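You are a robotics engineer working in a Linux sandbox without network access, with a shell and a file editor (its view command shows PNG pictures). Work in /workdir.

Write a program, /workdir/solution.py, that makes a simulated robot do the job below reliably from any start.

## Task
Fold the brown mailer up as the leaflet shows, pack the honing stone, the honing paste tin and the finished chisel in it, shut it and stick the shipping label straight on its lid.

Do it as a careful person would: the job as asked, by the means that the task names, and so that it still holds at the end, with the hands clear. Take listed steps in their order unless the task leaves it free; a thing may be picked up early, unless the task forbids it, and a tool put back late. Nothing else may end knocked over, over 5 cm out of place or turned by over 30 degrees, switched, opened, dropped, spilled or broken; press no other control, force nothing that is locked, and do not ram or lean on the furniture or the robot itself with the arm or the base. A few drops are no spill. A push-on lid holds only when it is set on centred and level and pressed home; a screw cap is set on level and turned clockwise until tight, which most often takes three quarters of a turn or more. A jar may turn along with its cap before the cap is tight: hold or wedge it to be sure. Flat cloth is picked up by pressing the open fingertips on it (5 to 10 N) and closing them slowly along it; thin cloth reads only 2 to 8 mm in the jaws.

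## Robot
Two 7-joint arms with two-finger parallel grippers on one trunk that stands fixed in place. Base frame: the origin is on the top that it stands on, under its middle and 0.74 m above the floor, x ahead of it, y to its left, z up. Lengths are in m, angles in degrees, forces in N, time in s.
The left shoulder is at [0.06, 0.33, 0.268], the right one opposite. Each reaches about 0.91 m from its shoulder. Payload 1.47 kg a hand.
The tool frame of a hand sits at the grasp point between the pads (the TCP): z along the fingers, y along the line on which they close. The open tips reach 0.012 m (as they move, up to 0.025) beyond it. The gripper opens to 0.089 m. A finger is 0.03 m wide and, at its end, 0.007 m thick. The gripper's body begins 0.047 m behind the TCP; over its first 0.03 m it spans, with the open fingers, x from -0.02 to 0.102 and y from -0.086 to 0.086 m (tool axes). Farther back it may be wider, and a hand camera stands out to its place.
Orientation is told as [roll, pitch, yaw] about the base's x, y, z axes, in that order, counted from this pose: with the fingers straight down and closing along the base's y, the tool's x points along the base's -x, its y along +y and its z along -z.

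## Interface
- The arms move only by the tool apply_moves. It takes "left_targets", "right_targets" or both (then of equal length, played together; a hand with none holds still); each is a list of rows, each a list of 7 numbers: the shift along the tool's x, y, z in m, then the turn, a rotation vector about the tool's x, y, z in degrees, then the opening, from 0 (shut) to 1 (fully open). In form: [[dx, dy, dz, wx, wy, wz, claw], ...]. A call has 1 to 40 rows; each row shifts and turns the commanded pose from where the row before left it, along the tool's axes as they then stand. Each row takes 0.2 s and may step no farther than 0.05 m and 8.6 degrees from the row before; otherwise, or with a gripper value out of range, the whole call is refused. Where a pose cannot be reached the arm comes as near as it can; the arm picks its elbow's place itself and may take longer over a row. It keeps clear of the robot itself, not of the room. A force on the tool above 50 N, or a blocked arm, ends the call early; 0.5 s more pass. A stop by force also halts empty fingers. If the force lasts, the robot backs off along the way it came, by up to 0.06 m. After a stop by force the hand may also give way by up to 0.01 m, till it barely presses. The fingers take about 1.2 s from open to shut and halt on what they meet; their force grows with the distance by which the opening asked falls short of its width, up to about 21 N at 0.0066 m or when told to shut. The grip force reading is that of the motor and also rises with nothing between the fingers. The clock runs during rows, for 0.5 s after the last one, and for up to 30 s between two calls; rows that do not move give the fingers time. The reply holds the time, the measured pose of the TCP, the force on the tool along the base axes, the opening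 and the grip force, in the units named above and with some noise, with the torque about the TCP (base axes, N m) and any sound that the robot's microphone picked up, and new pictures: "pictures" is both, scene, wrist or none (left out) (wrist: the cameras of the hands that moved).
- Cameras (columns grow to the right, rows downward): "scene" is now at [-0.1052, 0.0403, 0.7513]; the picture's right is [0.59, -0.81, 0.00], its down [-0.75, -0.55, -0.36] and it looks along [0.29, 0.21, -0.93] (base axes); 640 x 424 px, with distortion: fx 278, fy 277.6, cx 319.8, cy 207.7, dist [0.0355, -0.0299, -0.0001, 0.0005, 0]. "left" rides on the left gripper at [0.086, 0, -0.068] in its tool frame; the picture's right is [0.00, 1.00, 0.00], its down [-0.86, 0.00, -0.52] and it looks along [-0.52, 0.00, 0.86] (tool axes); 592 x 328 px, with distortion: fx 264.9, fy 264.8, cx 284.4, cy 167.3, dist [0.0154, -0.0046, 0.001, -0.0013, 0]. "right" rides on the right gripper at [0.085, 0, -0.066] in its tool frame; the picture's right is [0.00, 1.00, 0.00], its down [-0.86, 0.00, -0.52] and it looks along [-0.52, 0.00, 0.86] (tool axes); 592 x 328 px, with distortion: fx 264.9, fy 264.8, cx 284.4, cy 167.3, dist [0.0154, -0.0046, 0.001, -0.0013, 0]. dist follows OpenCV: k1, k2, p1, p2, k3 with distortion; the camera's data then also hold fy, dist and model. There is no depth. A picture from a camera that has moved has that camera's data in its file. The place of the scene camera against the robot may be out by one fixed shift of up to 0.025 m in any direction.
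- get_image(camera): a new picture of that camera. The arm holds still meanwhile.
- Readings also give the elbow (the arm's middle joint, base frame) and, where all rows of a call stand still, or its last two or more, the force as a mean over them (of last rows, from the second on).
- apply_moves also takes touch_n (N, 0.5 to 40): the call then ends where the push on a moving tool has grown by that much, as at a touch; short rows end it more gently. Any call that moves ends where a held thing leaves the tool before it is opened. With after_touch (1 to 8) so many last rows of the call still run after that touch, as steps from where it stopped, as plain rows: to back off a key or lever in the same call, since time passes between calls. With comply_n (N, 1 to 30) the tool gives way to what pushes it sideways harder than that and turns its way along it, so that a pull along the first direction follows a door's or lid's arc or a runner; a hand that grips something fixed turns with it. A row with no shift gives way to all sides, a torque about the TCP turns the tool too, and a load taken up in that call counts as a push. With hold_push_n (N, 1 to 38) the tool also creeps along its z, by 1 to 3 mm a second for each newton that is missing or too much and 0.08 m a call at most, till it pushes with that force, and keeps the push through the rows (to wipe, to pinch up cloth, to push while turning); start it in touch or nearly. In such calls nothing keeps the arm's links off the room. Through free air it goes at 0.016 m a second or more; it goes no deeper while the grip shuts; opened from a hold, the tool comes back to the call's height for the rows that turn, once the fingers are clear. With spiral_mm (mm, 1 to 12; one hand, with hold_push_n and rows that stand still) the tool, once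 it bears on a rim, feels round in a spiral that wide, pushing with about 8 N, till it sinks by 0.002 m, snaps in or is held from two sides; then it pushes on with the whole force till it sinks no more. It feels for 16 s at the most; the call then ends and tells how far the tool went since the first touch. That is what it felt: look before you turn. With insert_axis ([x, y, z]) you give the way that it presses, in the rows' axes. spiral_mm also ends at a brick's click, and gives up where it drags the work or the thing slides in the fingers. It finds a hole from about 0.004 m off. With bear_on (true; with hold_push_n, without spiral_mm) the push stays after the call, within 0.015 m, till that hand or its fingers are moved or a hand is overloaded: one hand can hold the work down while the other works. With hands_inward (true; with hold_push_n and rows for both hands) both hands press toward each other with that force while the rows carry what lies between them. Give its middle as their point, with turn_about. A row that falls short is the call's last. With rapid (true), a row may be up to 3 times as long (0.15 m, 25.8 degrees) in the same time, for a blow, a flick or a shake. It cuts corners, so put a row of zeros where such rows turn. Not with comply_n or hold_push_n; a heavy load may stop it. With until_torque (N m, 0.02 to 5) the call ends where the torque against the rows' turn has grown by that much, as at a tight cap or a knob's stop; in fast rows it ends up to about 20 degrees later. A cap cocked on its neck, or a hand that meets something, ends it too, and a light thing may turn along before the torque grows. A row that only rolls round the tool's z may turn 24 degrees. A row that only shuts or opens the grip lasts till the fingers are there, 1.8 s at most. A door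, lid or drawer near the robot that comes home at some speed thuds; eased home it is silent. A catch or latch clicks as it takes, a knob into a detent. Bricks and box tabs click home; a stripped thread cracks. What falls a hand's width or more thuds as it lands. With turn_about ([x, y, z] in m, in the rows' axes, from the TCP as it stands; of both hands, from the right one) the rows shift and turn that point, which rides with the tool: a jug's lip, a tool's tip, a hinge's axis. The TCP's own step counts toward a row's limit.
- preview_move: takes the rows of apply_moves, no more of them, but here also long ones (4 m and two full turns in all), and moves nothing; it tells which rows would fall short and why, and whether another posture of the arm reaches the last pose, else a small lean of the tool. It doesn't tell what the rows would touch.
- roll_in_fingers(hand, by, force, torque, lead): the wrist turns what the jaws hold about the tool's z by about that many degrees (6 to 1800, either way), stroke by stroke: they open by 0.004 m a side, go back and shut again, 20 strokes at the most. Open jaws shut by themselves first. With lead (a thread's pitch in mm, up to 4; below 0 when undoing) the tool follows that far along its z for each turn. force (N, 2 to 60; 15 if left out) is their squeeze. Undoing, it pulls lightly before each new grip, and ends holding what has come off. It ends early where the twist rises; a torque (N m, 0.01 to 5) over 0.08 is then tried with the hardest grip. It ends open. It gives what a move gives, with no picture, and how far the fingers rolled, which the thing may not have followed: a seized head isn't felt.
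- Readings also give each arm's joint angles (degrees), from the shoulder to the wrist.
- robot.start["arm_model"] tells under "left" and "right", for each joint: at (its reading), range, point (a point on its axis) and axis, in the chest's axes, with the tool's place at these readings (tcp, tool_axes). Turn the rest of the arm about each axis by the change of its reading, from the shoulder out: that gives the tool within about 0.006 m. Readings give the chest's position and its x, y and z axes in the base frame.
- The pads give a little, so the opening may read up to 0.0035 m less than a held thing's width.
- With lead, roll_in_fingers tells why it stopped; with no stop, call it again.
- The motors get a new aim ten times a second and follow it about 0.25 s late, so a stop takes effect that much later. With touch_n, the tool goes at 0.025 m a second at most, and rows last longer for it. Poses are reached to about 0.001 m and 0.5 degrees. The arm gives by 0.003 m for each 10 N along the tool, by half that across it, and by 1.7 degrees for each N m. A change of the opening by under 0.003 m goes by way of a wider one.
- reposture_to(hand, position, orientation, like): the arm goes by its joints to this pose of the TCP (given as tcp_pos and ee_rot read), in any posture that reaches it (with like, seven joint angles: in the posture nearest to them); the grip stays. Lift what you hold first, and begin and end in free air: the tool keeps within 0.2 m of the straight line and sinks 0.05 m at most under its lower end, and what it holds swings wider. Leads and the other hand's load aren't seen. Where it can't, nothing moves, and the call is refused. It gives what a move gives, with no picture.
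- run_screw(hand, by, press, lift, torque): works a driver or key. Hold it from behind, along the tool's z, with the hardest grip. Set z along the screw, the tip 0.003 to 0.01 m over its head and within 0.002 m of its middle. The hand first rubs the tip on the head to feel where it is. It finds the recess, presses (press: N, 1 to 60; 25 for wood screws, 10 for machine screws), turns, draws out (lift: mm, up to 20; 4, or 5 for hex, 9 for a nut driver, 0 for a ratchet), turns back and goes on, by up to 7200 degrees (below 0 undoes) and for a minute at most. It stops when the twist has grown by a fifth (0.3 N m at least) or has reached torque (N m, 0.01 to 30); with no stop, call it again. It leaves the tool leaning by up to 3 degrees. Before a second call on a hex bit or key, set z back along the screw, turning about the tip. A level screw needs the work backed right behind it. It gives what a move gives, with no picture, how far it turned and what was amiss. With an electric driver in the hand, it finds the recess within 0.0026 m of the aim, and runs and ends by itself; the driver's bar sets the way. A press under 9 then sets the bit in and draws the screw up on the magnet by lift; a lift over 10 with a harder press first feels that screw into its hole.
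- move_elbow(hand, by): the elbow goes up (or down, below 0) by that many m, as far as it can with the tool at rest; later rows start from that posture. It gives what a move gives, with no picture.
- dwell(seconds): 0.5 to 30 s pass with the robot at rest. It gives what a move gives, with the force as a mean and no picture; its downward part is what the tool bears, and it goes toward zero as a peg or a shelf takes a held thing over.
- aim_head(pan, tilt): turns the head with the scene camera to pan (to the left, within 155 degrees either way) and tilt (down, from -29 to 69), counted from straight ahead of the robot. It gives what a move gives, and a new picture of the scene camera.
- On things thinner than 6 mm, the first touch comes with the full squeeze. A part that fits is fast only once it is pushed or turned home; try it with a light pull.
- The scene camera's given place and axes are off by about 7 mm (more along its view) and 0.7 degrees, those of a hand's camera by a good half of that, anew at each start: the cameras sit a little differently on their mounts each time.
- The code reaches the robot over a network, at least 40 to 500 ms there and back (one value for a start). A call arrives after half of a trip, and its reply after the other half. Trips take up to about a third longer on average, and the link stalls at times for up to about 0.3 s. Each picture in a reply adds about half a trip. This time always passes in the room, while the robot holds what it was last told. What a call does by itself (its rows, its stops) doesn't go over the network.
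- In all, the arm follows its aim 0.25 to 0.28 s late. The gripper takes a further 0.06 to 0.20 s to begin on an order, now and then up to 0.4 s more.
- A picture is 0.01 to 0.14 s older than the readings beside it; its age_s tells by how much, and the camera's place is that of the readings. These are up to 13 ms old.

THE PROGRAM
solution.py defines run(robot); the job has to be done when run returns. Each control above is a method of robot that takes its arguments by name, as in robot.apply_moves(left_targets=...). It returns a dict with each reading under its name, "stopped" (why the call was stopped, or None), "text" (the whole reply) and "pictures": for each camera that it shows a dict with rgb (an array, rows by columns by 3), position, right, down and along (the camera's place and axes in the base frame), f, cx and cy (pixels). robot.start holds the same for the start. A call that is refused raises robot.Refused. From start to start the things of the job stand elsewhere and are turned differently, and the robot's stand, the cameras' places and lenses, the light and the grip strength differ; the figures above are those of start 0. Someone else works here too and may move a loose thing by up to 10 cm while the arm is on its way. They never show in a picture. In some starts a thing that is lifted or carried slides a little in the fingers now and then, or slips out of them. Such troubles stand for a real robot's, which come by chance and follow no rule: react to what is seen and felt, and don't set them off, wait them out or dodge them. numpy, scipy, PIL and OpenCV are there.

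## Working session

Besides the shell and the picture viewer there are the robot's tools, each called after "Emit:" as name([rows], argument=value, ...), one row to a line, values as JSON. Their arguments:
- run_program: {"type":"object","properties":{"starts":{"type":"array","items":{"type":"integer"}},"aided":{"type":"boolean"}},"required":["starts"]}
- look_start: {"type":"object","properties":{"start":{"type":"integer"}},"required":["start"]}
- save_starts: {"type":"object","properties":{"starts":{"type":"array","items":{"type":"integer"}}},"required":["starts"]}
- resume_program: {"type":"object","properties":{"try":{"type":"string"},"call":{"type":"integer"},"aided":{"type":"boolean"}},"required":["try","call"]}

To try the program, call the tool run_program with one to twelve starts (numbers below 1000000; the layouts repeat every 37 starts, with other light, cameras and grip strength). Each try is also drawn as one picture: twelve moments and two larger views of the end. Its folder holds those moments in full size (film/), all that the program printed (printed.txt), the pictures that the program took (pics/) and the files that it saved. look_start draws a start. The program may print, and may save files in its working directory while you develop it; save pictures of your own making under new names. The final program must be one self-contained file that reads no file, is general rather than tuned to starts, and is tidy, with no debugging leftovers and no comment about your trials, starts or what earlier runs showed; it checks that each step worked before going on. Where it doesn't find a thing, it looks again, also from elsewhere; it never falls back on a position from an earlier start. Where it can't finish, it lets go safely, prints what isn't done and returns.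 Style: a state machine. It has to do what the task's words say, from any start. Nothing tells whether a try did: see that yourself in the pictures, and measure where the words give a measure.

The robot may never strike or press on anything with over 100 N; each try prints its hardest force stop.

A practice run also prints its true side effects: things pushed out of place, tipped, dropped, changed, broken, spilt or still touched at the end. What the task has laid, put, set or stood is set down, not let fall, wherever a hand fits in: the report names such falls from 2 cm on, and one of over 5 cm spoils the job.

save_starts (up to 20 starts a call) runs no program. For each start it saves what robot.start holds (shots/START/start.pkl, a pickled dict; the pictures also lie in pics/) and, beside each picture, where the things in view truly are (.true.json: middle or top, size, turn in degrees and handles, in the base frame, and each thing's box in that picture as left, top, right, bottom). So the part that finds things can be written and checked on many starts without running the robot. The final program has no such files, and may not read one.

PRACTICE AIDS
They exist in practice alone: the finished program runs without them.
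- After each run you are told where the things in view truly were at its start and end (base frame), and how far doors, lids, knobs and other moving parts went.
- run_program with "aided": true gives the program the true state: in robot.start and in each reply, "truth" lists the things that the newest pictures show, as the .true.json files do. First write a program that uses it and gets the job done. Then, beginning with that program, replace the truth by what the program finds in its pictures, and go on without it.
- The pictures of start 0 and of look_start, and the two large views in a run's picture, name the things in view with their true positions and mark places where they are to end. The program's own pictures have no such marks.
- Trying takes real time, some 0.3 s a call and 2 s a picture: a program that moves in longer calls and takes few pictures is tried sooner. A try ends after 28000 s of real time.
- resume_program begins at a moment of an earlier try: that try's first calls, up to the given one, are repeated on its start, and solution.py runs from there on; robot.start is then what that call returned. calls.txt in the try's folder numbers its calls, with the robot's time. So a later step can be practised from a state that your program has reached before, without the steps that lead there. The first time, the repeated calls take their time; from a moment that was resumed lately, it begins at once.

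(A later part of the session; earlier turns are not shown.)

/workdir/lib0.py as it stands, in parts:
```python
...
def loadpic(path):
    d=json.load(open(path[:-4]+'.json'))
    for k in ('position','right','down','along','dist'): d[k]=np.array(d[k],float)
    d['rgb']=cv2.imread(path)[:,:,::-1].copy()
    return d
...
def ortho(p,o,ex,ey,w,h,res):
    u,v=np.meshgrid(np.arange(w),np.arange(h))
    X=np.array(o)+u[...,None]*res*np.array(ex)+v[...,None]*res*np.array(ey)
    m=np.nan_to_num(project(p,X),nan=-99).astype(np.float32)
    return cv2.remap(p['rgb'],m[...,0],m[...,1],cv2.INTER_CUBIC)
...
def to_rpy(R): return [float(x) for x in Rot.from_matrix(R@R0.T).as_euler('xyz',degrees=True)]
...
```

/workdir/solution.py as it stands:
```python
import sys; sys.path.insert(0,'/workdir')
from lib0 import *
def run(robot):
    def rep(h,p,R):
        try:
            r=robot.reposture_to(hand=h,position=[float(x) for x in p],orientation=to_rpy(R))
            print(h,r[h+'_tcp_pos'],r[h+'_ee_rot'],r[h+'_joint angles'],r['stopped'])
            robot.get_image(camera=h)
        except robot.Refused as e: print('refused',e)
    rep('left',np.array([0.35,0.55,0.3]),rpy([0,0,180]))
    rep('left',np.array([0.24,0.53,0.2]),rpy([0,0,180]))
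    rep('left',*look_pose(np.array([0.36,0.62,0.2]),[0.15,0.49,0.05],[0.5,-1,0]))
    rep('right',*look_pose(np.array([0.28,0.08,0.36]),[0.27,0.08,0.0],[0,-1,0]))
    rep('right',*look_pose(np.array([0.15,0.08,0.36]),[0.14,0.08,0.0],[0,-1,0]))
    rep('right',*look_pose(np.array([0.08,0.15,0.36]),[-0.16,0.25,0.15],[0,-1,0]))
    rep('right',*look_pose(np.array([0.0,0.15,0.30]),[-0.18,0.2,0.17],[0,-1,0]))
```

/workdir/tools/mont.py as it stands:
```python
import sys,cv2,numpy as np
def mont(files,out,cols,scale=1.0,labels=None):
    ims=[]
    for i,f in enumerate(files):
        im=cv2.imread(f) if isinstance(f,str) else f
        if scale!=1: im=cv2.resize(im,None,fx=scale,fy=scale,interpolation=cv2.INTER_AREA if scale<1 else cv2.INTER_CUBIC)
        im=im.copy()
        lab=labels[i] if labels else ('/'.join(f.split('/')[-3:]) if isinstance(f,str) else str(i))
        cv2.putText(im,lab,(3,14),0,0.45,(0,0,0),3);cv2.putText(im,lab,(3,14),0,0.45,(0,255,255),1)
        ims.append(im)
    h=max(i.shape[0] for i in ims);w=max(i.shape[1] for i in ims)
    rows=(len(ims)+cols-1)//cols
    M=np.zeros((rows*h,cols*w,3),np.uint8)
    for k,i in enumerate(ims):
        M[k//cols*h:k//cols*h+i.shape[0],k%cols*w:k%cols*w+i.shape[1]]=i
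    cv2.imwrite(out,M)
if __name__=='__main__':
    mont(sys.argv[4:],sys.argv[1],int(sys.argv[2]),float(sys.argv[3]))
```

Emit:
run_program(starts=[0])

```text
start 0: the program ran to its end; ended at 21 s after 14 calls; force stops 0; side effects: none; picture: runs/004_start0/film.png
truly, at the start (base frame, m): brown mailer middle [0.282, 0.136, 0.002], turned 109.0 degrees; honing stone middle [0.139, -0.143, 0.009], turned 106.0 degrees; brown mailer inside top [0.278, 0.135, 0.003], turned 109.0 degrees; honing paste tin middle [0.318, -0.183, 0.009], turned 69.0 degrees; finished chisel middle [0.225, -0.176, 0.01], turned -77.0 degrees; shipping label middle [0.156, 0.494, 0.075], turned 85.0 degrees; brown mailer left front ear middle [0.411, 0.041, 0.002], turned to -0.0 degrees (shut 90.0, open 0.0); brown mailer left inner wall middle [0.35, -0.061, 0.002], turned to 0.0 degrees (shut 90.0, open 0.0); brown mailer left wall top middle [0.338, -0.029, 0.002], turned to 0.0 degrees (shut 90.0, open 0.0); brown mailer left outer wall middle [0.327, 0.004, 0.002], turned to 0.0 degrees (shut 90.0, open 0.0); brown mailer right front ear middle [0.325, 0.291, 0.002], turned to -0.0 degrees (shut 90.0, open 0.0); brown mailer front wall middle [0.369, 0.167, 0.002], turned to 0.0 degrees (shut 90.0, open 0.0); brown mailer right outer wall middle [0.236, 0.269, 0.002], turned to 0.0 degrees (shut 90.0, open 0.0); brown mailer left back ear middle [0.238, -0.019, 0.002], turned to 0.0 degrees (shut 90.0, open 0.0); brown mailer right wall top middle [0.225, 0.302, 0.002], turned to 0.0 degrees (shut 90.0, open 0.0); brown mailer right inner wall middle [0.214, 0.334, 0.002], turned to 0.0 degrees (shut 90.0, open 0.0)
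truly, at the end (base frame, m): brown mailer middle [0.282, 0.136, 0.002], turned 109.0 degrees; honing stone middle [0.139, -0.143, 0.009], turned 106.0 degrees; brown mailer inside top [0.278, 0.135, 0.003], turned 109.0 degrees; finished chisel middle [0.225, -0.176, 0.01], turned -77.0 degrees; shipping label middle [0.156, 0.494, 0.075], turned 85.0 degrees; label feeder middle [0.123, 0.497, 0.038], turned 85.0 degrees; packing leaflet middle [-0.162, 0.313, 0.133], turned 83.0 degrees; brown mailer right inner wall middle [0.214, 0.334, 0.002], turned to 0.0 degrees (shut 90.0, open 0.0); brown mailer right wall top middle [0.225, 0.302, 0.002], turned to 0.0 degrees (shut 90.0, open 0.0); brown mailer right lid wing middle [0.067, 0.19, 0.002], turned to 0.0 degrees (shut 90.0, open 0.0); brown mailer tuck flap middle [0.024, 0.048, 0.002], turned to -0.0 degrees (shut 90.0, open 0.0); brown mailer right front ear middle [0.325, 0.291, 0.002], turned to -0.0 degrees (shut 90.0, open 0.0); brown mailer right outer wall middle [0.236, 0.269, 0.002], turned to 0.0 degrees (shut 90.0, open 0.0); brown mailer lid middle [0.107, 0.077, 0.002], turned to -0.0 degrees (shut 90.0, open 0.0); brown mailer right back ear middle [0.152, 0.232, 0.002], turned to 0.0 degrees (shut 90.0, open 0.0); brown mailer back wall middle [0.194, 0.106, 0.002], turned to -0.0 degrees (shut 90.0, open 0.0)
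truly, parts that move: brown mailer left front ear turns from 90 (shut) to 0 (open) degrees: -0 at the start, -0 to -0 on the way, -0 at the end; brown mailer left inner wall turns from 90 (shut) to 0 (open) degrees: 0 at the start, 0 to 0 on the way, 0 at the end; brown mailer left wall top turns from 90 (shut) to 0 (open) degrees: 0 at the start, 0 to 0 on the way, 0 at the end; brown mailer left outer wall turns from 90 (shut) to 0 (open) degrees: 0 at the start, 0 to 0 on the way, 0 at the end; brown mailer right front ear turns from 90 (shut) to 0 (open) degrees: -0 at the start, -0 to -0 on the way, -0 at the end; brown mailer front wall turns from 90 (shut) to 0 (open) degrees: 0 at the start, 0 to 0 on the way, 0 at the end; brown mailer right outer wall turns from 90 (shut) to 0 (open) degrees: 0 at the start, 0 to 0 on the way, 0 at the end; brown mailer left back ear turns from 90 (shut) to 0 (open) degrees: 0 at the start, 0 to 0 on the way, 0 at the end
left [0.3503, 0.5505, 0.3] [0.0, -0.1, -180.0] [-45.8, -22.4, 7.2, 126.9, 2.8, 75.4, -39.8] None
left [0.2399, 0.5299, 0.2004] [0.1, 0.0, 179.9] [-44.8, -40.2, -3.0, 155.8, -2.0, 64.5, -46.3] None
left [0.2678, 0.5645, 0.1798] [2.5, -27.6, -150.7] [-46.2, -4.0, 1.3, 128.6, -4.7, 82.8, -13.3] None
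right [0.2391, 0.0803, 0.2581] [-0.1, 29.6, 179.8] [-2.2, -39.2, 69.8, 129.1, 11.6, 53.8, 61.0] None
right [0.1087, 0.0801, 0.2586] [0.1, 29.5, 179.9] [29.7, -23.8, 61.0, 127.3, -9.8, 64.5, 92.9] None
right [-0.0193, 0.1809, 0.3249] [-11.8, -18.4, 170.7] [63.6, -5.9, 28.1, 112.3, 21.2, 58.8, 94.4] None
right [-0.1043, 0.1725, 0.2723] [-7.8, -23.4, 172.6] [67.7, -1.2, 33.5, 116.5, 25.7, 51.7, 96.5] None
```

```bash
cd /workdir; ls runs/004_start0/pics/*.png | tail -7; python3 tools/mont.py v/a.png 3 1.1 $(ls runs/004_start0/pics/*.png | tail -7)
```

```text
runs/004_start0/pics/002_left.png
runs/004_start0/pics/005_left.png
runs/004_start0/pics/007_left.png
runs/004_start0/pics/010_right.png
runs/004_start0/pics/012_right.png
runs/004_start0/pics/014_right.png
runs/004_start0/pics/017_right.png
```

View /workdir/v/a.png

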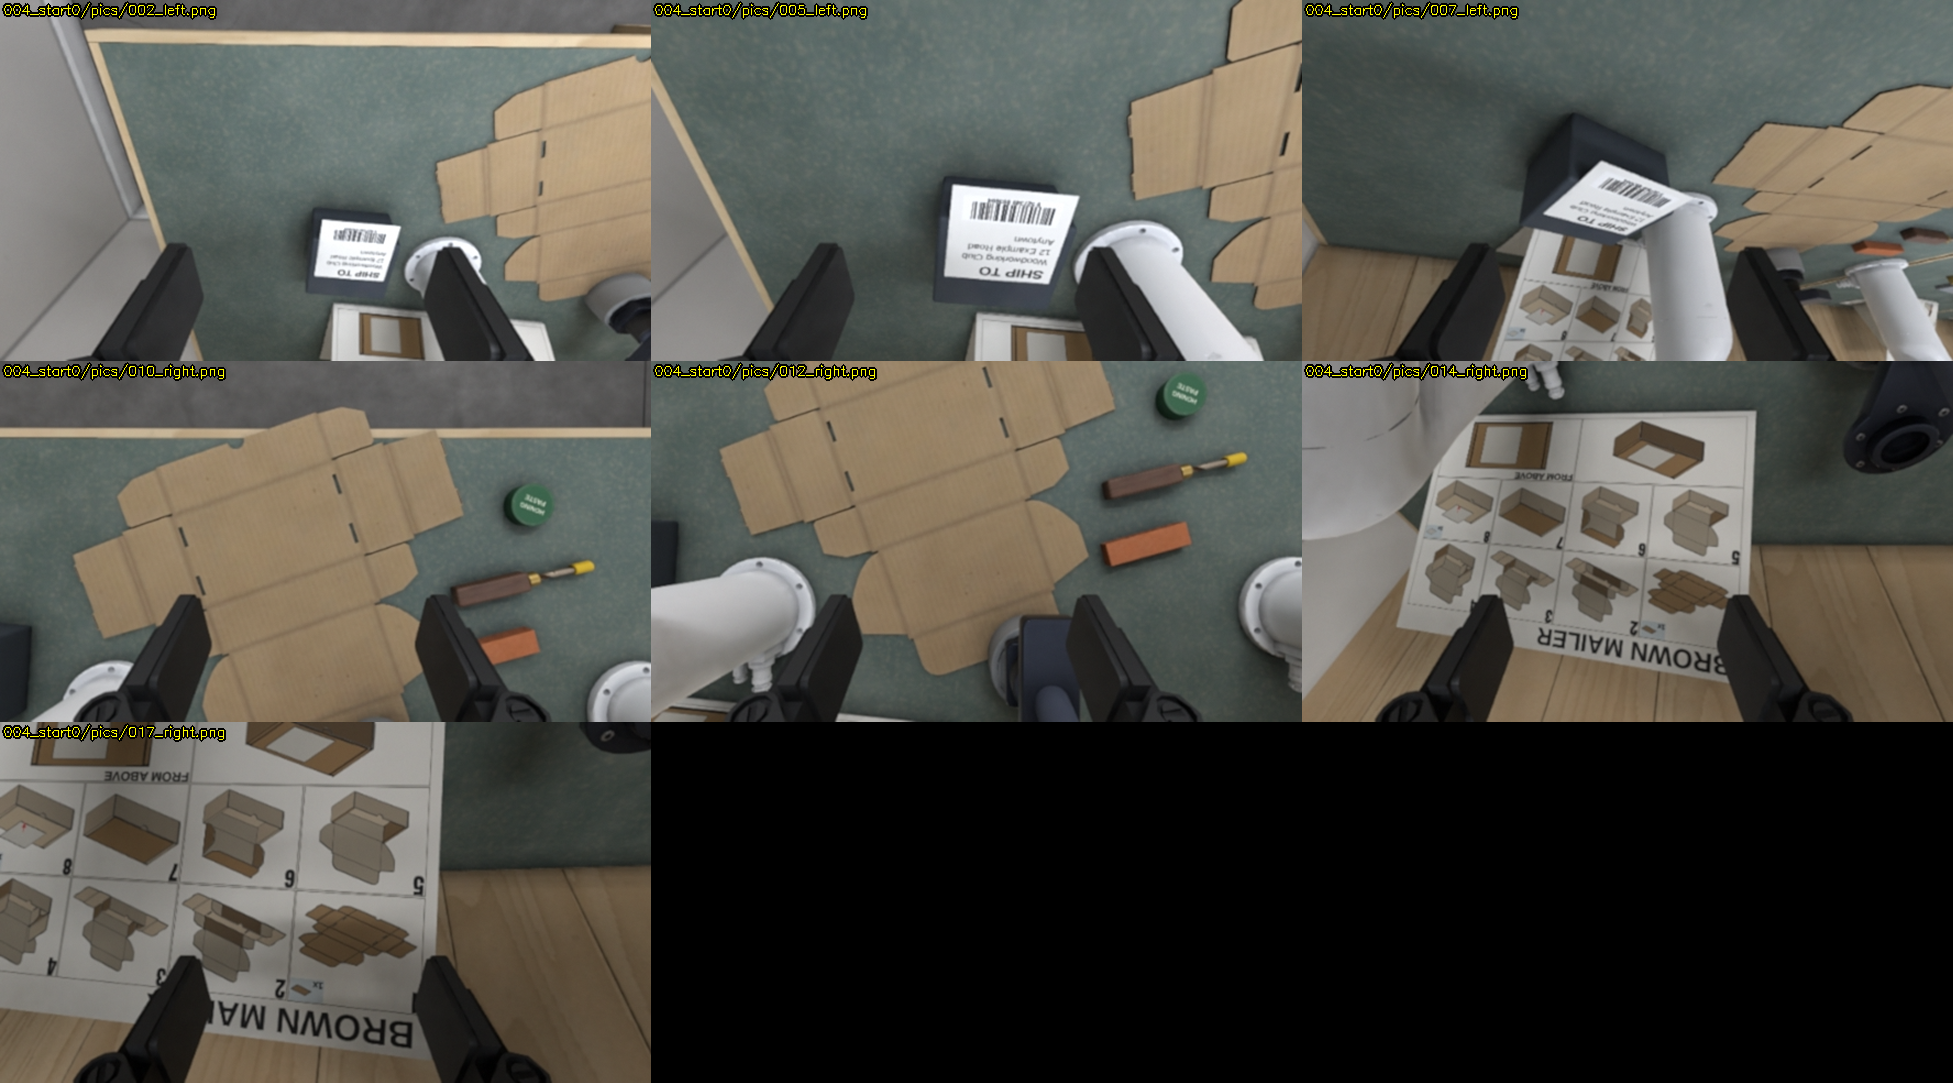

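```bash
cd /workdir; python3 - <<'E'
import cv2,numpy as np
a=cv2.imread('runs/004_start0/pics/017_right.png')[::-1,::-1][:, 185:]
a=cv2.resize(a[50:],None,fx=3.6,fy=3.6,interpolation=cv2.INTER_LANCZOS4); a=cv2.convertScaleAbs(a,alpha=1.8)
b=cv2.imread('runs/004_start0/pics/014_right.png')[40:250,100:420][::-1,::-1]
b=cv2.resize(b[80:],None,fx=4.5,fy=4.5,interpolation=cv2.INTER_LANCZOS4); b=cv2.convertScaleAbs(b,alpha=1.6)
M=np.zeros((a.shape[0]+b.shape[0],max(a.shape[1],b.shape[1]),3),np.uint8);M[:a.shape[0],:a.shape[1]]=a;M[a.shape[0]:,:b.shape[1]]=b
cv2.imwrite('v/a.png',M)
E
```

```text
(no output)
```

View /workdir/v/a.png

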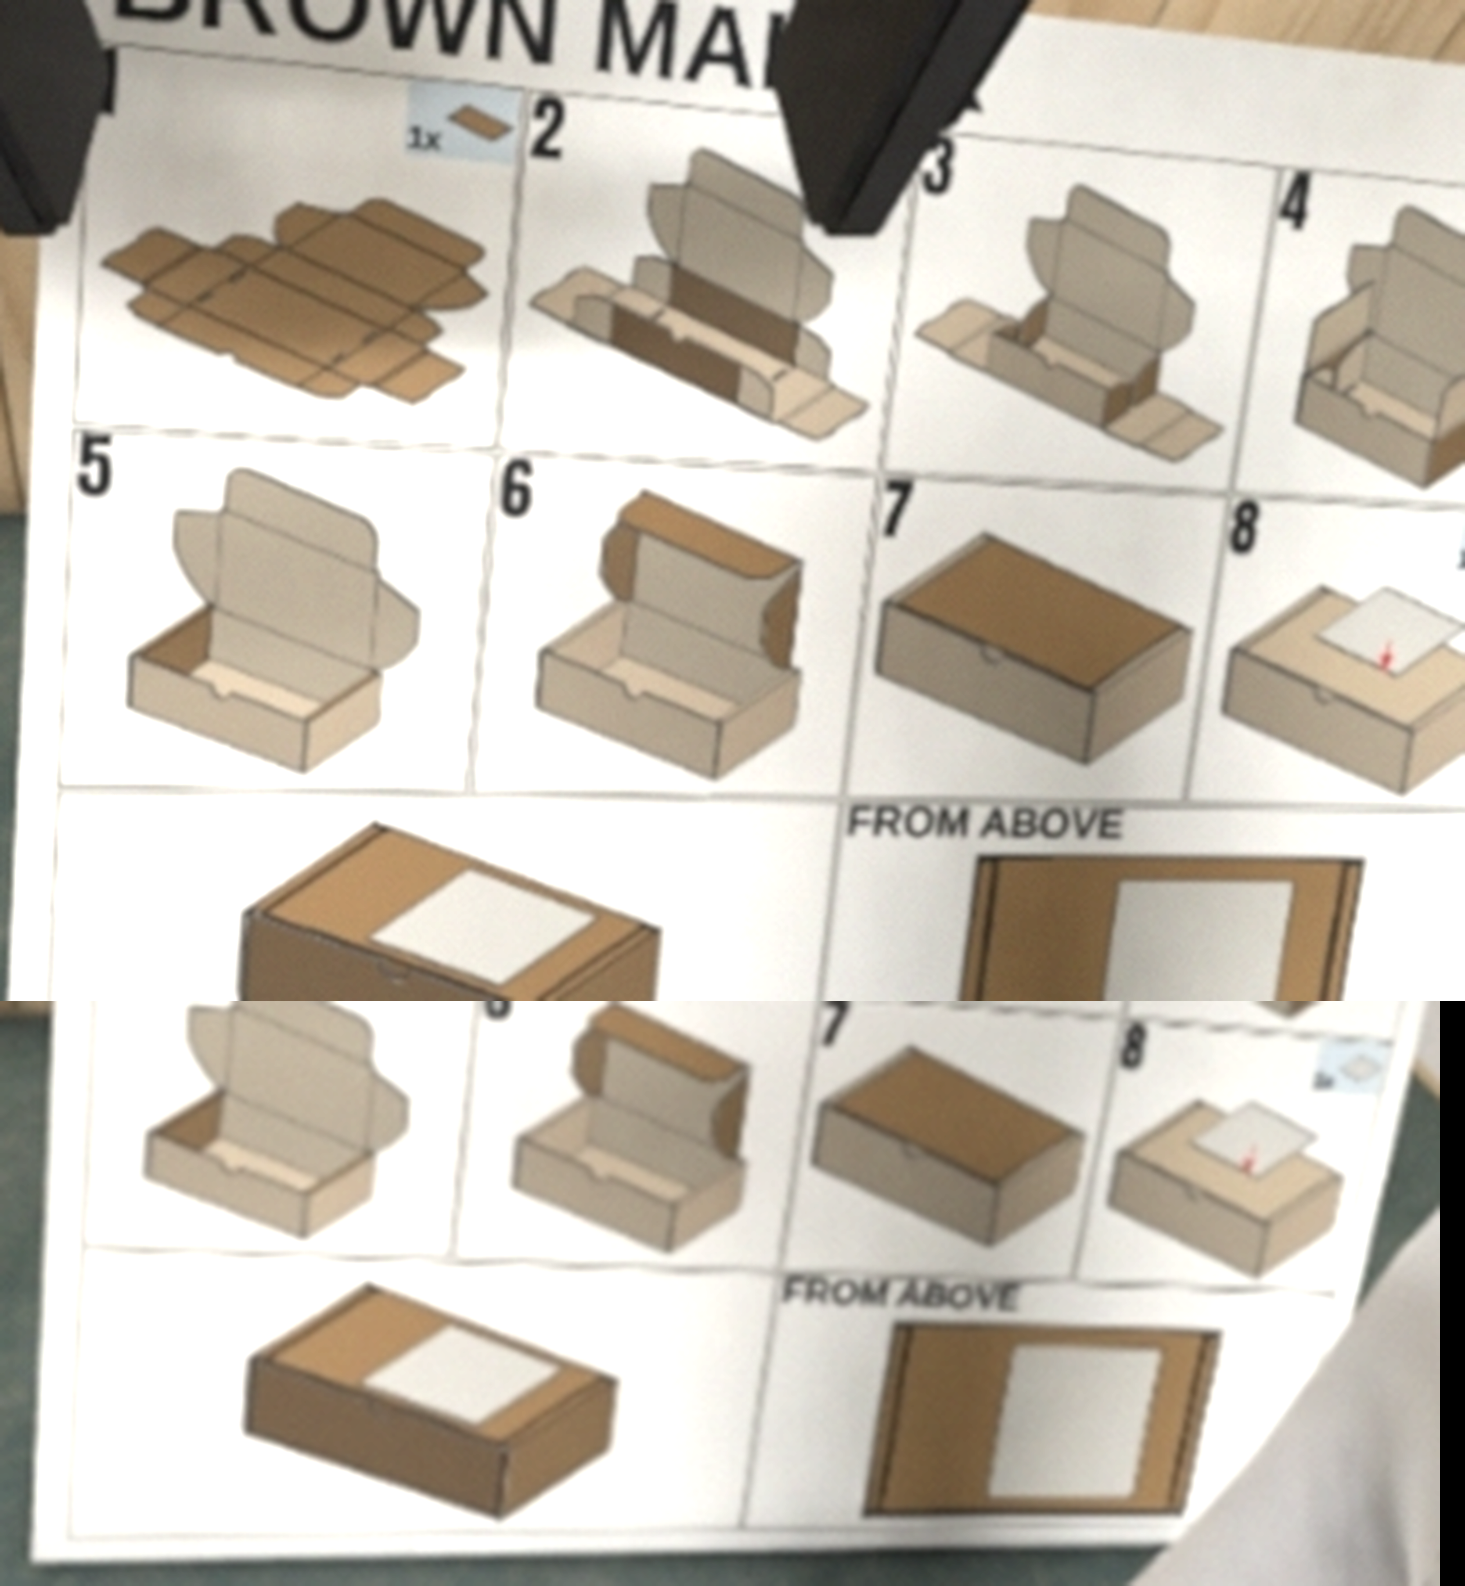

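```bash
cd /workdir
python3 - <<'E'
import json,numpy as np,collections,cv2
from lib0 import *
acc=collections.defaultdict(list)
for s in range(37):
    th={}
    for c in ['scene','left','right']:
        for t in json.load(open(f'shots/{s}/pics/000_{c}.true.json'))['things']: th[t['name']]=t
    m=th['brown mailer'];c=np.array(m['centre']);psi=np.radians(m['yaw']-90)
    if 'brown mailer left outer wall' in th and 'brown mailer right outer wall' in th:
        d=np.array(th['brown mailer right outer wall']['centre'])-th['brown mailer left outer wall']['centre'];psi=np.arctan2(d[1],d[0])-np.pi/2
    R=Rot.from_euler('z',psi).as_matrix()
    for n,t in th.items():
        if n.startswith('brown mailer ') and 'pivot' in t:
            acc[n].append(np.r_[R.T@(t['centre']-c),R.T@(t['pivot']-c),R.T@(t.get('handles',[t['centre']])[0]-c),R.T@t['axis']])
for n,v in sorted(acc.items()): print(f'{n[13:]:18s}',len(v),np.round(np.mean(v,0)[[0,1,3,4,6,7]]*1000,1),np.round(np.mean(v,0)[9:],1))
psi=np.radians(19);ex=np.array([np.cos(psi),np.sin(psi),0]);ey=np.array([-np.sin(psi),np.cos(psi),0])
o=np.array([0.282,0.136,0.003])+0.14*ex+0.26*ey
ims=[ortho(loadpic(f'runs/004_start0/pics/{n}_right.png'),o,-ey,-ex,1300,1150,0.0004) for n in ('010','012')]
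im=np.vstack([ims[0][:560],ims[1][560:]])[:,:,::-1].copy()
for y in range(-240,260,20):
    u=int((260-y)/0.4);cv2.line(im,(u,0),(u,12),(0,255,255));cv2.putText(im,str(y),(u-14,26),0,0.4,(0,255,255))
for x in range(-300,140,20):
    v=int((140-x)/0.4);cv2.line(im,(0,v),(12,v),(0,255,255));cv2.putText(im,str(x),(14,v+4),0,0.4,(0,255,255))
cv2.imwrite('v/a.png',im)
E
```

```text
back wall          11 [-93.3  -0.1 -61.7  -0.1 -93.3  -0.1] [-0.  1.  0.]
front wall         36 [92.7 -0.1 61.5 -0.  92.7 -0.1] [ 0. -1.  0.]
left back ear      11 [ -91.8 -132.5  -93.9 -105.   -87.9 -154.5] [-1. -0.  0.]
left front ear     32 [  91.6 -132.5   93.6 -105.    87.6 -154.5] [-1. -0.  0.]
left inner wall    25 [ 0.000e+00 -2.093e+02 -0.000e+00 -1.782e+02  1.000e-01 -2.326e+02] [-1. -0.  0.]
left lid wing      2 [-185.8 -120.3 -183.2  -97.  -198.3 -143.1] [-1. -0.  0.]
left outer wall    24 [-0.000e+00 -1.401e+02 -1.000e-01 -1.084e+02 -0.000e+00 -1.401e+02] [-1. -0.  0.]
left wall top      24 [  -0.  -175.    -0.  -171.4   -0.  -175. ] [-1. -0.  0.]
right back ear     19 [-91.9 132.2 -94.  104.8 -88.  154.3] [1. 0. 0.]
right front ear    37 [ 91.6 132.4  93.7 104.9  87.7 154.4] [1. 0. 0.]
right inner wall   30 [-0.000e+00  2.092e+02 -0.000e+00  1.781e+02 -1.000e-01  2.323e+02] [ 1. -0.  0.]
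right lid wing     3 [-185.8  120.6 -183.2   97.  -198.8  143.4] [ 1. -0.  0.]
right outer wall   36 [-0.000e+00  1.399e+02 -1.000e-01  1.082e+02 -0.000e+00  1.399e+02] [1. 0. 0.]
right wall top     35 [ -0.  174.7  -0.  171.3  -0.  174.7] [1. 0. 0.]
```

View /workdir/v/a.png

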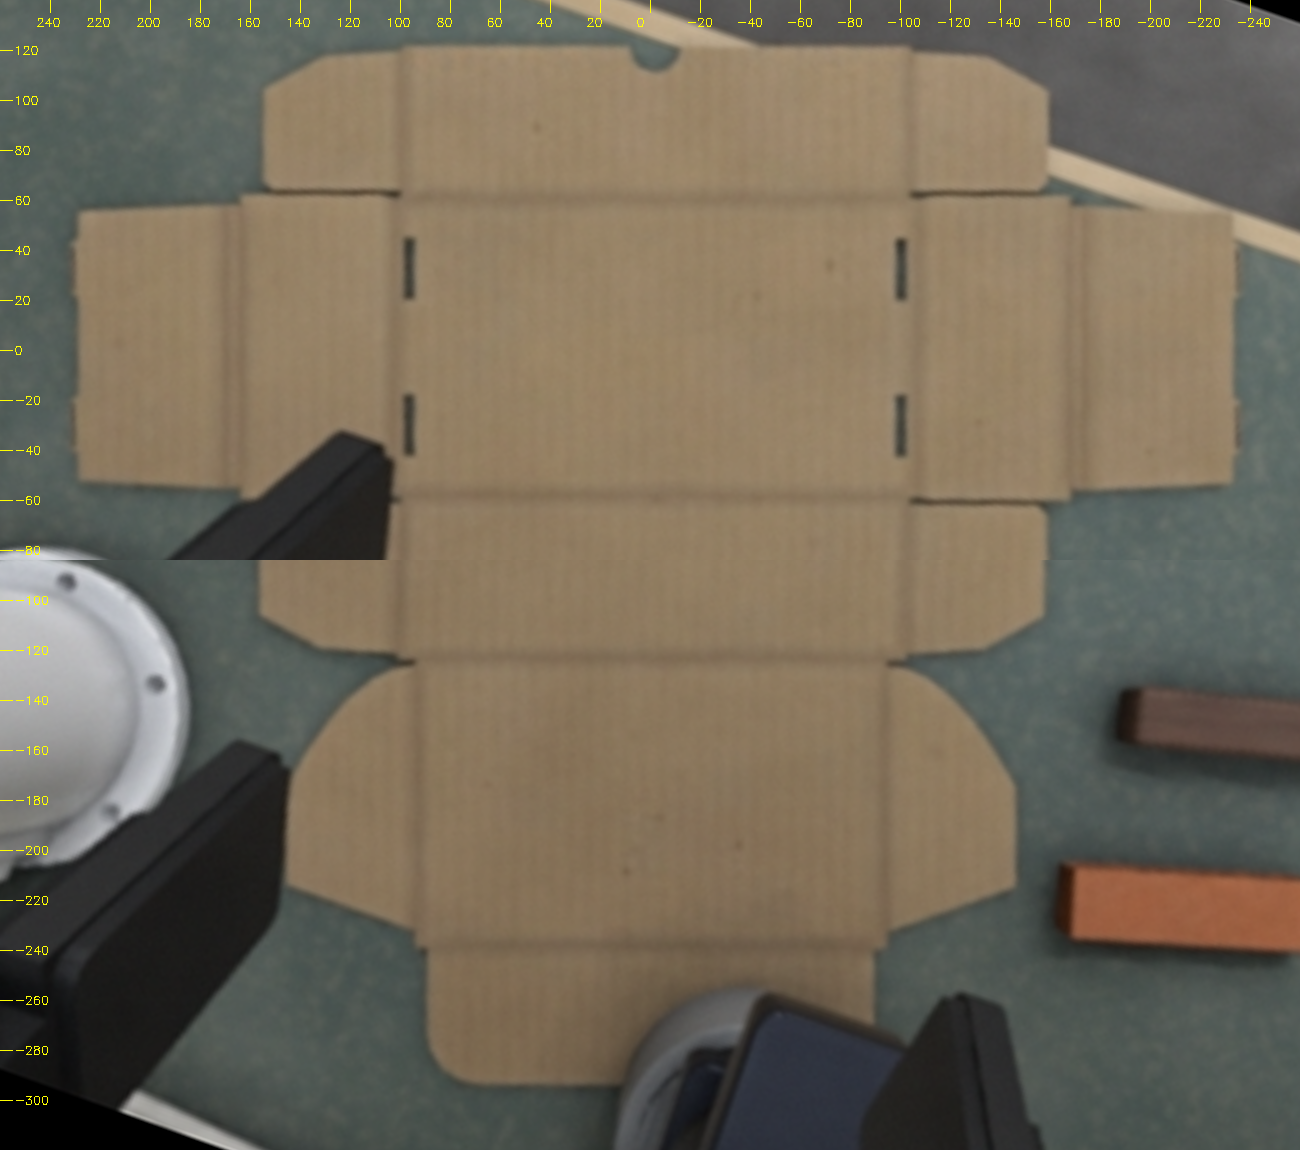

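```bash
cd /workdir
cat > lib1.py <<'E'
from lib0 import *
np.set_printoptions(precision=4,suppress=True,linewidth=200)
def rot(ax,deg):
    a={'x':[1,0,0],'y':[0,1,0],'z':[0,0,1]}[ax] if isinstance(ax,str) else np.array(ax,float)/np.linalg.norm(ax)
    return Rot.from_rotvec(np.radians(deg)*np.array(a,float)).as_matrix()
def V(*a): return np.array(a,float)
def frame(z,x):
    z=np.array(z,float);z/=np.linalg.norm(z);x=np.array(x,float);x-=z*(x@z);x/=np.linalg.norm(x);return np.stack([x,np.cross(z,x),z],1)
def angle(Ra,Rb): return np.degrees(Rot.from_matrix(Ra.T@Rb).magnitude())
class Bot:
    def __init__(s,robot):
        s.r=robot;s.rep=robot.start;s.cmd={};s.g={};s.n=0;s.truth={}
        for h in('left','right'):
            s.sync(h);s.g[h]=float(np.clip(s.rep[h+'_gripper_width']/0.089,0,1))
            if s.g[h]<0.04:s.g[h]=0.
            if s.g[h]>0.98:s.g[h]=1.
        s.take(robot.start)
    def take(s,rep):
        s.rep=rep
        for t in rep.get('truth') or []: s.truth[t['name'].replace('brown mailer ','')]=t
        return rep
    def sync(s,h): s.cmd[h]=pose(s.rep,h)
    def pose(s,h): return pose(s.rep,h)
    def call(s,name,**k):
        s.n+=1;return s.take(getattr(s.r,name)(**k))
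    def dense(s,h,way,step,ang):
        p,R=s.cmd[h];g=s.g[h];out=[]
        for w in way:
            p1=p if w[0] is None else np.array(w[0],float);R1=R if len(w)<2 or w[1] is None else w[1];g1=g if len(w)<3 or w[2] is None else w[2]
            n=int(max(1,np.ceil(np.linalg.norm(p1-p)/step-1e-6),np.ceil(angle(R,R1)/ang-1e-6)))
            v=Rot.from_matrix(R.T@R1).as_rotvec()
            for i in range(1,n+1): out.append((p+(p1-p)*i/n,R@Rot.from_rotvec(v*i/n).as_matrix(),g1))
            p,R,g=p1,R1,g1
        return out
    def move(s,left=None,right=None,step=0.04,ang=8,verbose=True,tag='',**k):
        P={h:s.dense(h,w,step,ang) for h,w in(('left',left),('right',right)) if w}
        N=max(len(v) for v in P.values())
        for v in P.values(): v+= [v[-1]]*(N-len(v))
        for i in range(0,N,40):
            a={}
            for h,v in P.items():
                p,R=s.cmd[h];rows=[]
                for p1,R1,g in v[i:i+40]:
                    rows.append([float(x) for x in(*(R.T@(p1-p)),*np.degrees(Rot.from_matrix(R.T@R1).as_rotvec()),g)]);p,R=p1,R1
                a[h+'_targets']=rows;s.cmd[h]=(p,R);s.g[h]=g
            rep=s.call('apply_moves',**a,**k)
            if verbose:
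                for h in P: s.show(h,tag)
            if rep['stopped']:
                for h in P: s.sync(h)
                break
        return rep
    def show(s,h,tag=''):
        r=s.rep;p,R=s.pose(h);extra=[l for l in r['text'].split('\n') if not l.startswith(('left_','right_','time_s','chest','head'))]
        print(f"#{s.n} {tag} {h[0]} p={p} err={np.round((p-s.cmd[h][0])*1e3,1)} {angle(R,s.cmd[h][1]):.1f}d F={r[h+'_wrist_force']} w={r[h+'_gripper_width']} gf={r[h+'_grip_force']}",' | '.join(extra)[:300])
    def repost(s,h,p,R,like=None):
        k={} if like is None else {'like':[float(x) for x in like]}
        s.call('reposture_to',hand=h,position=[float(x) for x in p],orientation=to_rpy(R),**k);s.cmd[h]=(np.array(p,float),R);s.show(h,'repost');print('   q',s.rep[h+'_joint angles'])
    def pic(s,c,names=None,tag=''):
        r=s.call('get_image',camera=c)
        if r.get('truth'): print(f'#{s.n} pic {c} {tag}',{t['name'].replace('brown mailer ',''):t['now'] for t in r['truth'] if 'now' in t and abs(t['now'])>0.5},[(t['centre'],t['yaw'],t['tilt']) for t in r['truth'] if t['name']=='brown mailer'])
        return r['pictures'][c]
E
cat > solution.py <<'E'
import sys; sys.path.insert(0,'/workdir')
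from lib1 import *
def run(robot):
    b=Bot(robot)
    c=V(0.321,0.116,0)
    RL=frame([0,-0.5,-1],[0,1,0]); RR=frame([0,0,-1],[0,-1,0])
    def tip(p,R): return p-R[:,2]*0.025
    b.repost('left',tip(c+V(-0.03,0.06,0.1),RL),RL)
    b.repost('right',tip(c+V(0.15,-0.05,0.1),RR),RR)
    b.move(left=[(None,None,0)],right=[(None,None,0)])
    b.move(left=[(tip(c+V(-0.03,0.06,0.03),RL),)],right=[(tip(c+V(0.14,-0.05,0.02),RR),)])
    b.move(left=[(tip(c+V(-0.03,0.06,-0.005),RL),)],touch_n=6,step=0.002)
    b.move(left=[(None,)]*4)
    b.move(right=[(tip(c+V(0.14,-0.05,-0.005),RR),)],touch_n=2,step=0.002)
    b.move(right=[(None,)]*4)
    b.pic('right');b.pic('scene')
    p=b.cmd['right'][0]
    b.move(right=[(p+V(0,0,0.001),),(None,),(None,)])
    b.move(right=[(p+V(-0.02,0,0.001),)],touch_n=3,step=0.001)
    b.move(right=[(None,)]*4)
    p=b.cmd['right'][0];r=0.0635
    for a in (5,10,20,30,45):
        q=p+V(r*(np.cos(np.radians(a))-1)-0.0005,0,r*np.sin(np.radians(a)))
        b.move(right=[(q,),(None,),(None,)],step=0.003,tag=str(a));b.pic('right')
    b.pic('scene')
E
```

```text
(no output)
```

Emit:
run_program(starts=[33], aided=true)

```text
start 33: the program ran to its end; ended at 39 s after 24 calls; force stops 0; side effects: pk box is still touched; picture: runs/005_start33/film.png
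truly, at the start (base frame, m): brown mailer middle [0.321, 0.116, 0.002], turned 90.0 degrees; honing stone middle [0.418, -0.334, 0.009], turned -102.0 degrees; brown mailer inside top [0.317, 0.116, 0.003], turned 90.0 degrees; honing paste tin middle [0.411, -0.218, 0.009], turned -25.0 degrees; finished chisel middle [0.256, -0.209, 0.01], turned -154.0 degrees; shipping label middle [0.162, 0.565, 0.075], turned 71.0 degrees; brown mailer right front ear middle [0.412, 0.248, 0.002], turned to -0.0 degrees (shut 90.0, open 0.0); brown mailer right outer wall middle [0.321, 0.256, 0.002], turned to 0.0 degrees (shut 90.0, open 0.0); brown mailer right wall top middle [0.321, 0.29, 0.002], turned to 0.0 degrees (shut 90.0, open 0.0); brown mailer left inner wall middle [0.32, -0.094, 0.002], turned to 0.0 degrees (shut 90.0, open 0.0); brown mailer right inner wall middle [0.321, 0.325, 0.002], turned to 0.0 degrees (shut 90.0, open 0.0); brown mailer front wall middle [0.413, 0.115, 0.002], turned to 0.0 degrees (shut 90.0, open 0.0); brown mailer left wall top middle [0.32, -0.059, 0.002], turned to 0.0 degrees (shut 90.0, open 0.0); brown mailer left front ear middle [0.412, -0.017, 0.002], turned to -0.0 degrees (shut 90.0, open 0.0); brown mailer right back ear middle [0.229, 0.248, 0.002], turned to 0.0 degrees (shut 90.0, open 0.0); brown mailer left outer wall middle [0.32, -0.024, 0.002], turned to 0.0 degrees (shut 90.0, open 0.0)
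truly, at the end (base frame, m): brown mailer middle [0.32, 0.116, 0.002], turned 90.0 degrees; brown mailer inside top [0.316, 0.116, 0.003], turned 90.0 degrees; honing paste tin middle [0.411, -0.218, 0.009], turned -25.0 degrees; finished chisel middle [0.256, -0.209, 0.01], turned -154.0 degrees; brown mailer right outer wall middle [0.321, 0.256, 0.002], turned to 0.0 degrees (shut 90.0, open 0.0); brown mailer front wall middle [0.413, 0.115, 0.002], turned to -0.0 degrees (shut 90.0, open 0.0); brown mailer right back ear middle [0.229, 0.248, 0.002], turned to 0.0 degrees (shut 90.0, open 0.0); brown mailer back wall middle [0.227, 0.116, 0.002], turned to 0.0 degrees (shut 90.0, open 0.0); brown mailer left front ear middle [0.412, -0.017, 0.002], turned to 0.0 degrees (shut 90.0, open 0.0); brown mailer right wall top middle [0.321, 0.29, 0.002], turned to -0.0 degrees (shut 90.0, open 0.0); brown mailer right front ear middle [0.413, 0.248, 0.002], turned to 0.0 degrees (shut 90.0, open 0.0); brown mailer right inner wall middle [0.321, 0.325, 0.002], turned to -0.0 degrees (shut 90.0, open 0.0); brown mailer left outer wall middle [0.32, -0.024, 0.002], turned to 0.0 degrees (shut 90.0, open 0.0); brown mailer right lid wing middle [0.135, 0.237, 0.002], turned to 0.0 degrees (shut 90.0, open 0.0); brown mailer lid middle [0.136, 0.116, 0.002], turned to -0.0 degrees (shut 90.0, open 0.0); brown mailer left wall top middle [0.32, -0.059, 0.002], turned to -0.0 degrees (shut 90.0, open 0.0)
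truly, parts that move: brown mailer right front ear turns from 90 (shut) to 0 (open) degrees: -0 at the start, -0 to -0 on the way, 0 at the end; brown mailer right outer wall turns from 90 (shut) to 0 (open) degrees: 0 at the start, 0 to 0 on the way, 0 at the end; brown mailer right wall top turns from 90 (shut) to 0 (open) degrees: 0 at the start, 0 to 0 on the way, -0 at the end; brown mailer left inner wall turns from 90 (shut) to 0 (open) degrees: 0 at the start, 0 to 0 on the way, -0 at the end; brown mailer right inner wall turns from 90 (shut) to 0 (open) degrees: 0 at the start, 0 to 0 on the way, -0 at the end; brown mailer front wall turns from 90 (shut) to 0 (open) degrees: 0 at the start, 0 to 0 on the way, -0 at the end; brown mailer left wall top turns from 90 (shut) to 0 (open) degrees: 0 at the start, 0 to 0 on the way, -0 at the end; brown mailer left front ear turns from 90 (shut) to 0 (open) degrees: -0 at the start, -0 to -0 on the way, 0 at the end
 the row's line, as far along as the tool got
#6  l p=[0.2915 0.1877 0.0316] err=[ 0.  -0.1  0. ] 0.0d F=[0.5, 0.4, 0.4] w=0.0 gf=22.0 left joints allow a turn about the tool's z of: [220.0, -60.0]
#7  r p=[0.4605 0.0646 0.0243] err=[-0.5 -1.4  4.3] 0.2d F=[0.4, -0.3, 0.8] w=0.0 gf=22.3 right joints allow a turn about the tool's z of: [70.0, -340.0] | stopped in row 13 (right hand): the force on the tool changed by as much as was asked; the commanded pose now lies on the row's line, as far along as the tool got
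#8  r p=[0.4596 0.0645 0.0244] err=[-0.9 -0.1  0.1] 0.0d F=[-0.1, -0.3, -0.1] w=0.0 gf=22.8 right joints allow a turn about the tool's z of: [70.0, -340.0]
#9 pic right  {} [([0.321, 0.116, 0.002], 90.0, 0)]
#10 pic scene  {} [([0.321, 0.116, 0.002], 90.0, 0)]
#11  r p=[0.4596 0.0646 0.0254] err=[-0.9  0.   0.1] 0.0d F=[-0.1, -0.6, -0.1] w=0.0 gf=22.5 right joints allow a turn about the tool's z of: [70.0, -340.0]
#12  r p=[0.446  0.0648 0.0273] err=[5.5 0.2 2. ] 0.2d F=[-0.9, 0.0, 3.2] w=0.0 gf=23.0 right joints allow a turn about the tool's z of: [70.0, -350.0] | stopped in row 15 (right hand): the force on the tool changed by as much as was asked; the commanded pose now lies on the row's line, as far along as the tool got
#13  r p=[0.446  0.0648 0.0273] err=[0. 0. 0.] 0.0d F=[-2.3, -0.1, 2.8] w=0.0 gf=22.7 right joints allow a turn about the tool's z of: [70.0, -350.0]
#14 5 r p=[0.4463 0.0648 0.0316] err=[ 1.   0.  -1.2] 0.1d F=[0.4, -0.9, -0.7] w=0.0 gf=22.3 right joints allow a turn about the tool's z of: [70.0, -350.0]
#15 pic right  {} [([0.32, 0.116, 0.002], 90.0, 0)]
#16 10 r p=[0.4462 0.0655 0.0377] err=[ 1.7  0.7 -0.6] 0.2d F=[0.1, -0.5, 0.3] w=0.0 gf=22.7 right joints allow a turn about the tool's z of: [70.0, -350.0]
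#17 pic right  {} [([0.32, 0.116, 0.002], 90.0, 0)]
#18 20 r p=[0.4427 0.0651 0.0472] err=[ 1.   0.3 -1.8] 0.2d F=[0.0, 0.8, 0.3] w=0.0 gf=22.7 right joints allow a turn about the tool's z of: [70.0, -350.0]
#19 pic right  {} [([0.32, 0.116, 0.002], 90.0, 0)]
#20 30 r p=[0.4381 0.0654 0.0584] err=[ 1.1  0.6 -0.6] 0.2d F=[-0.3, -0.4, 1.2] w=0.0 gf=22.6 right joints allow a turn about the tool's z of: [70.0, -350.0]
#21 pic right  {} [([0.32, 0.116, 0.002], 90.0, 0)]
#22 45 r p=[0.4282 0.0654 0.072 ] err=[ 1.3  0.6 -0.2] 0.2d F=[-0.4, 1.0, -0.6] w=0.0 gf=22.5 right joints allow a turn about the tool's z of: [70.0, -350.0]
#23 pic right  {} [([0.32, 0.116, 0.002], 90.0, 0)]
#24 pic scene  {} [([0.32, 0.116, 0.002], 90.0, 0)]
```

```bash
cd /workdir; head -9 runs/005_start33/printed.txt; python3 tools/mont.py v/a.png 2 1 $(ls runs/005_start33/pics/*.png | sed -n '4,6p;8p')
```

```text
#1 repost l p=[0.291  0.1877 0.1223] err=[-0.   0.5 -0.1] 0.1d F=[0.4, -0.1, 0.7] w=0.0888 gf=0.1 
   q [-19.4, -44.2, 35.6, 168.8, 60.0, 62.7, 62.7]
#2 repost r p=[0.471  0.066  0.1251] err=[0.  0.  0.1] 0.4d F=[-0.4, -0.2, 0.2] w=0.0889 gf=0.1 
   q [82.5, 34.1, -46.6, 99.4, 28.4, 59.2, 115.5]
#3  l p=[0.291  0.1877 0.1223] err=[-0.   0.5 -0.1] 0.1d F=[0.4, 0.4, -0.3] w=0.0 gf=21.5 left joints allow a turn about the tool's z of: [320.0, -120.0] | right joints allow a turn about the tool's z of: [70.0, -310.0]
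#3  r p=[0.4712 0.066  0.1248] err=[ 0.2  0.  -0.2] 0.2d F=[1.1, 0.1, 0.7] w=0.0 gf=22.3 left joints allow a turn about the tool's z of: [320.0, -120.0] | right joints allow a turn about the tool's z of: [70.0, -310.0]
#4  l p=[0.2916 0.1868 0.0521] err=[ 0.6 -0.4 -0.3] 0.1d F=[-0.2, -0.2, -0.3] w=0.0 gf=20.7 left joints allow a turn about the tool's z of: [230.0, -50.0] | right joints allow a turn about the tool's z of: [70.0, -340.0]
#4  r p=[0.4603 0.0647 0.0451] err=[-0.7 -1.3  0.1] 0.2d F=[-0.8, 0.7, 1.0] w=0.0 gf=22.5 left joints allow a turn about the tool's z of: [230.0, -50.0] | right joints allow a turn about the tool's z of: [70.0, -340.0]
#5  l p=[0.2915 0.1878 0.0316] err=[ 0.5  0.6 14.2] 0.1d F=[-0.5, 1.0, 2.1] w=0.0 gf=21.9 left joints allow a turn about the tool's z of: [220.0, -60.0] | stopped in row 13 (left hand): the force on the tool changed by as much as was asked; the commanded pose now lies on the row's line, as far along as the tool got
```

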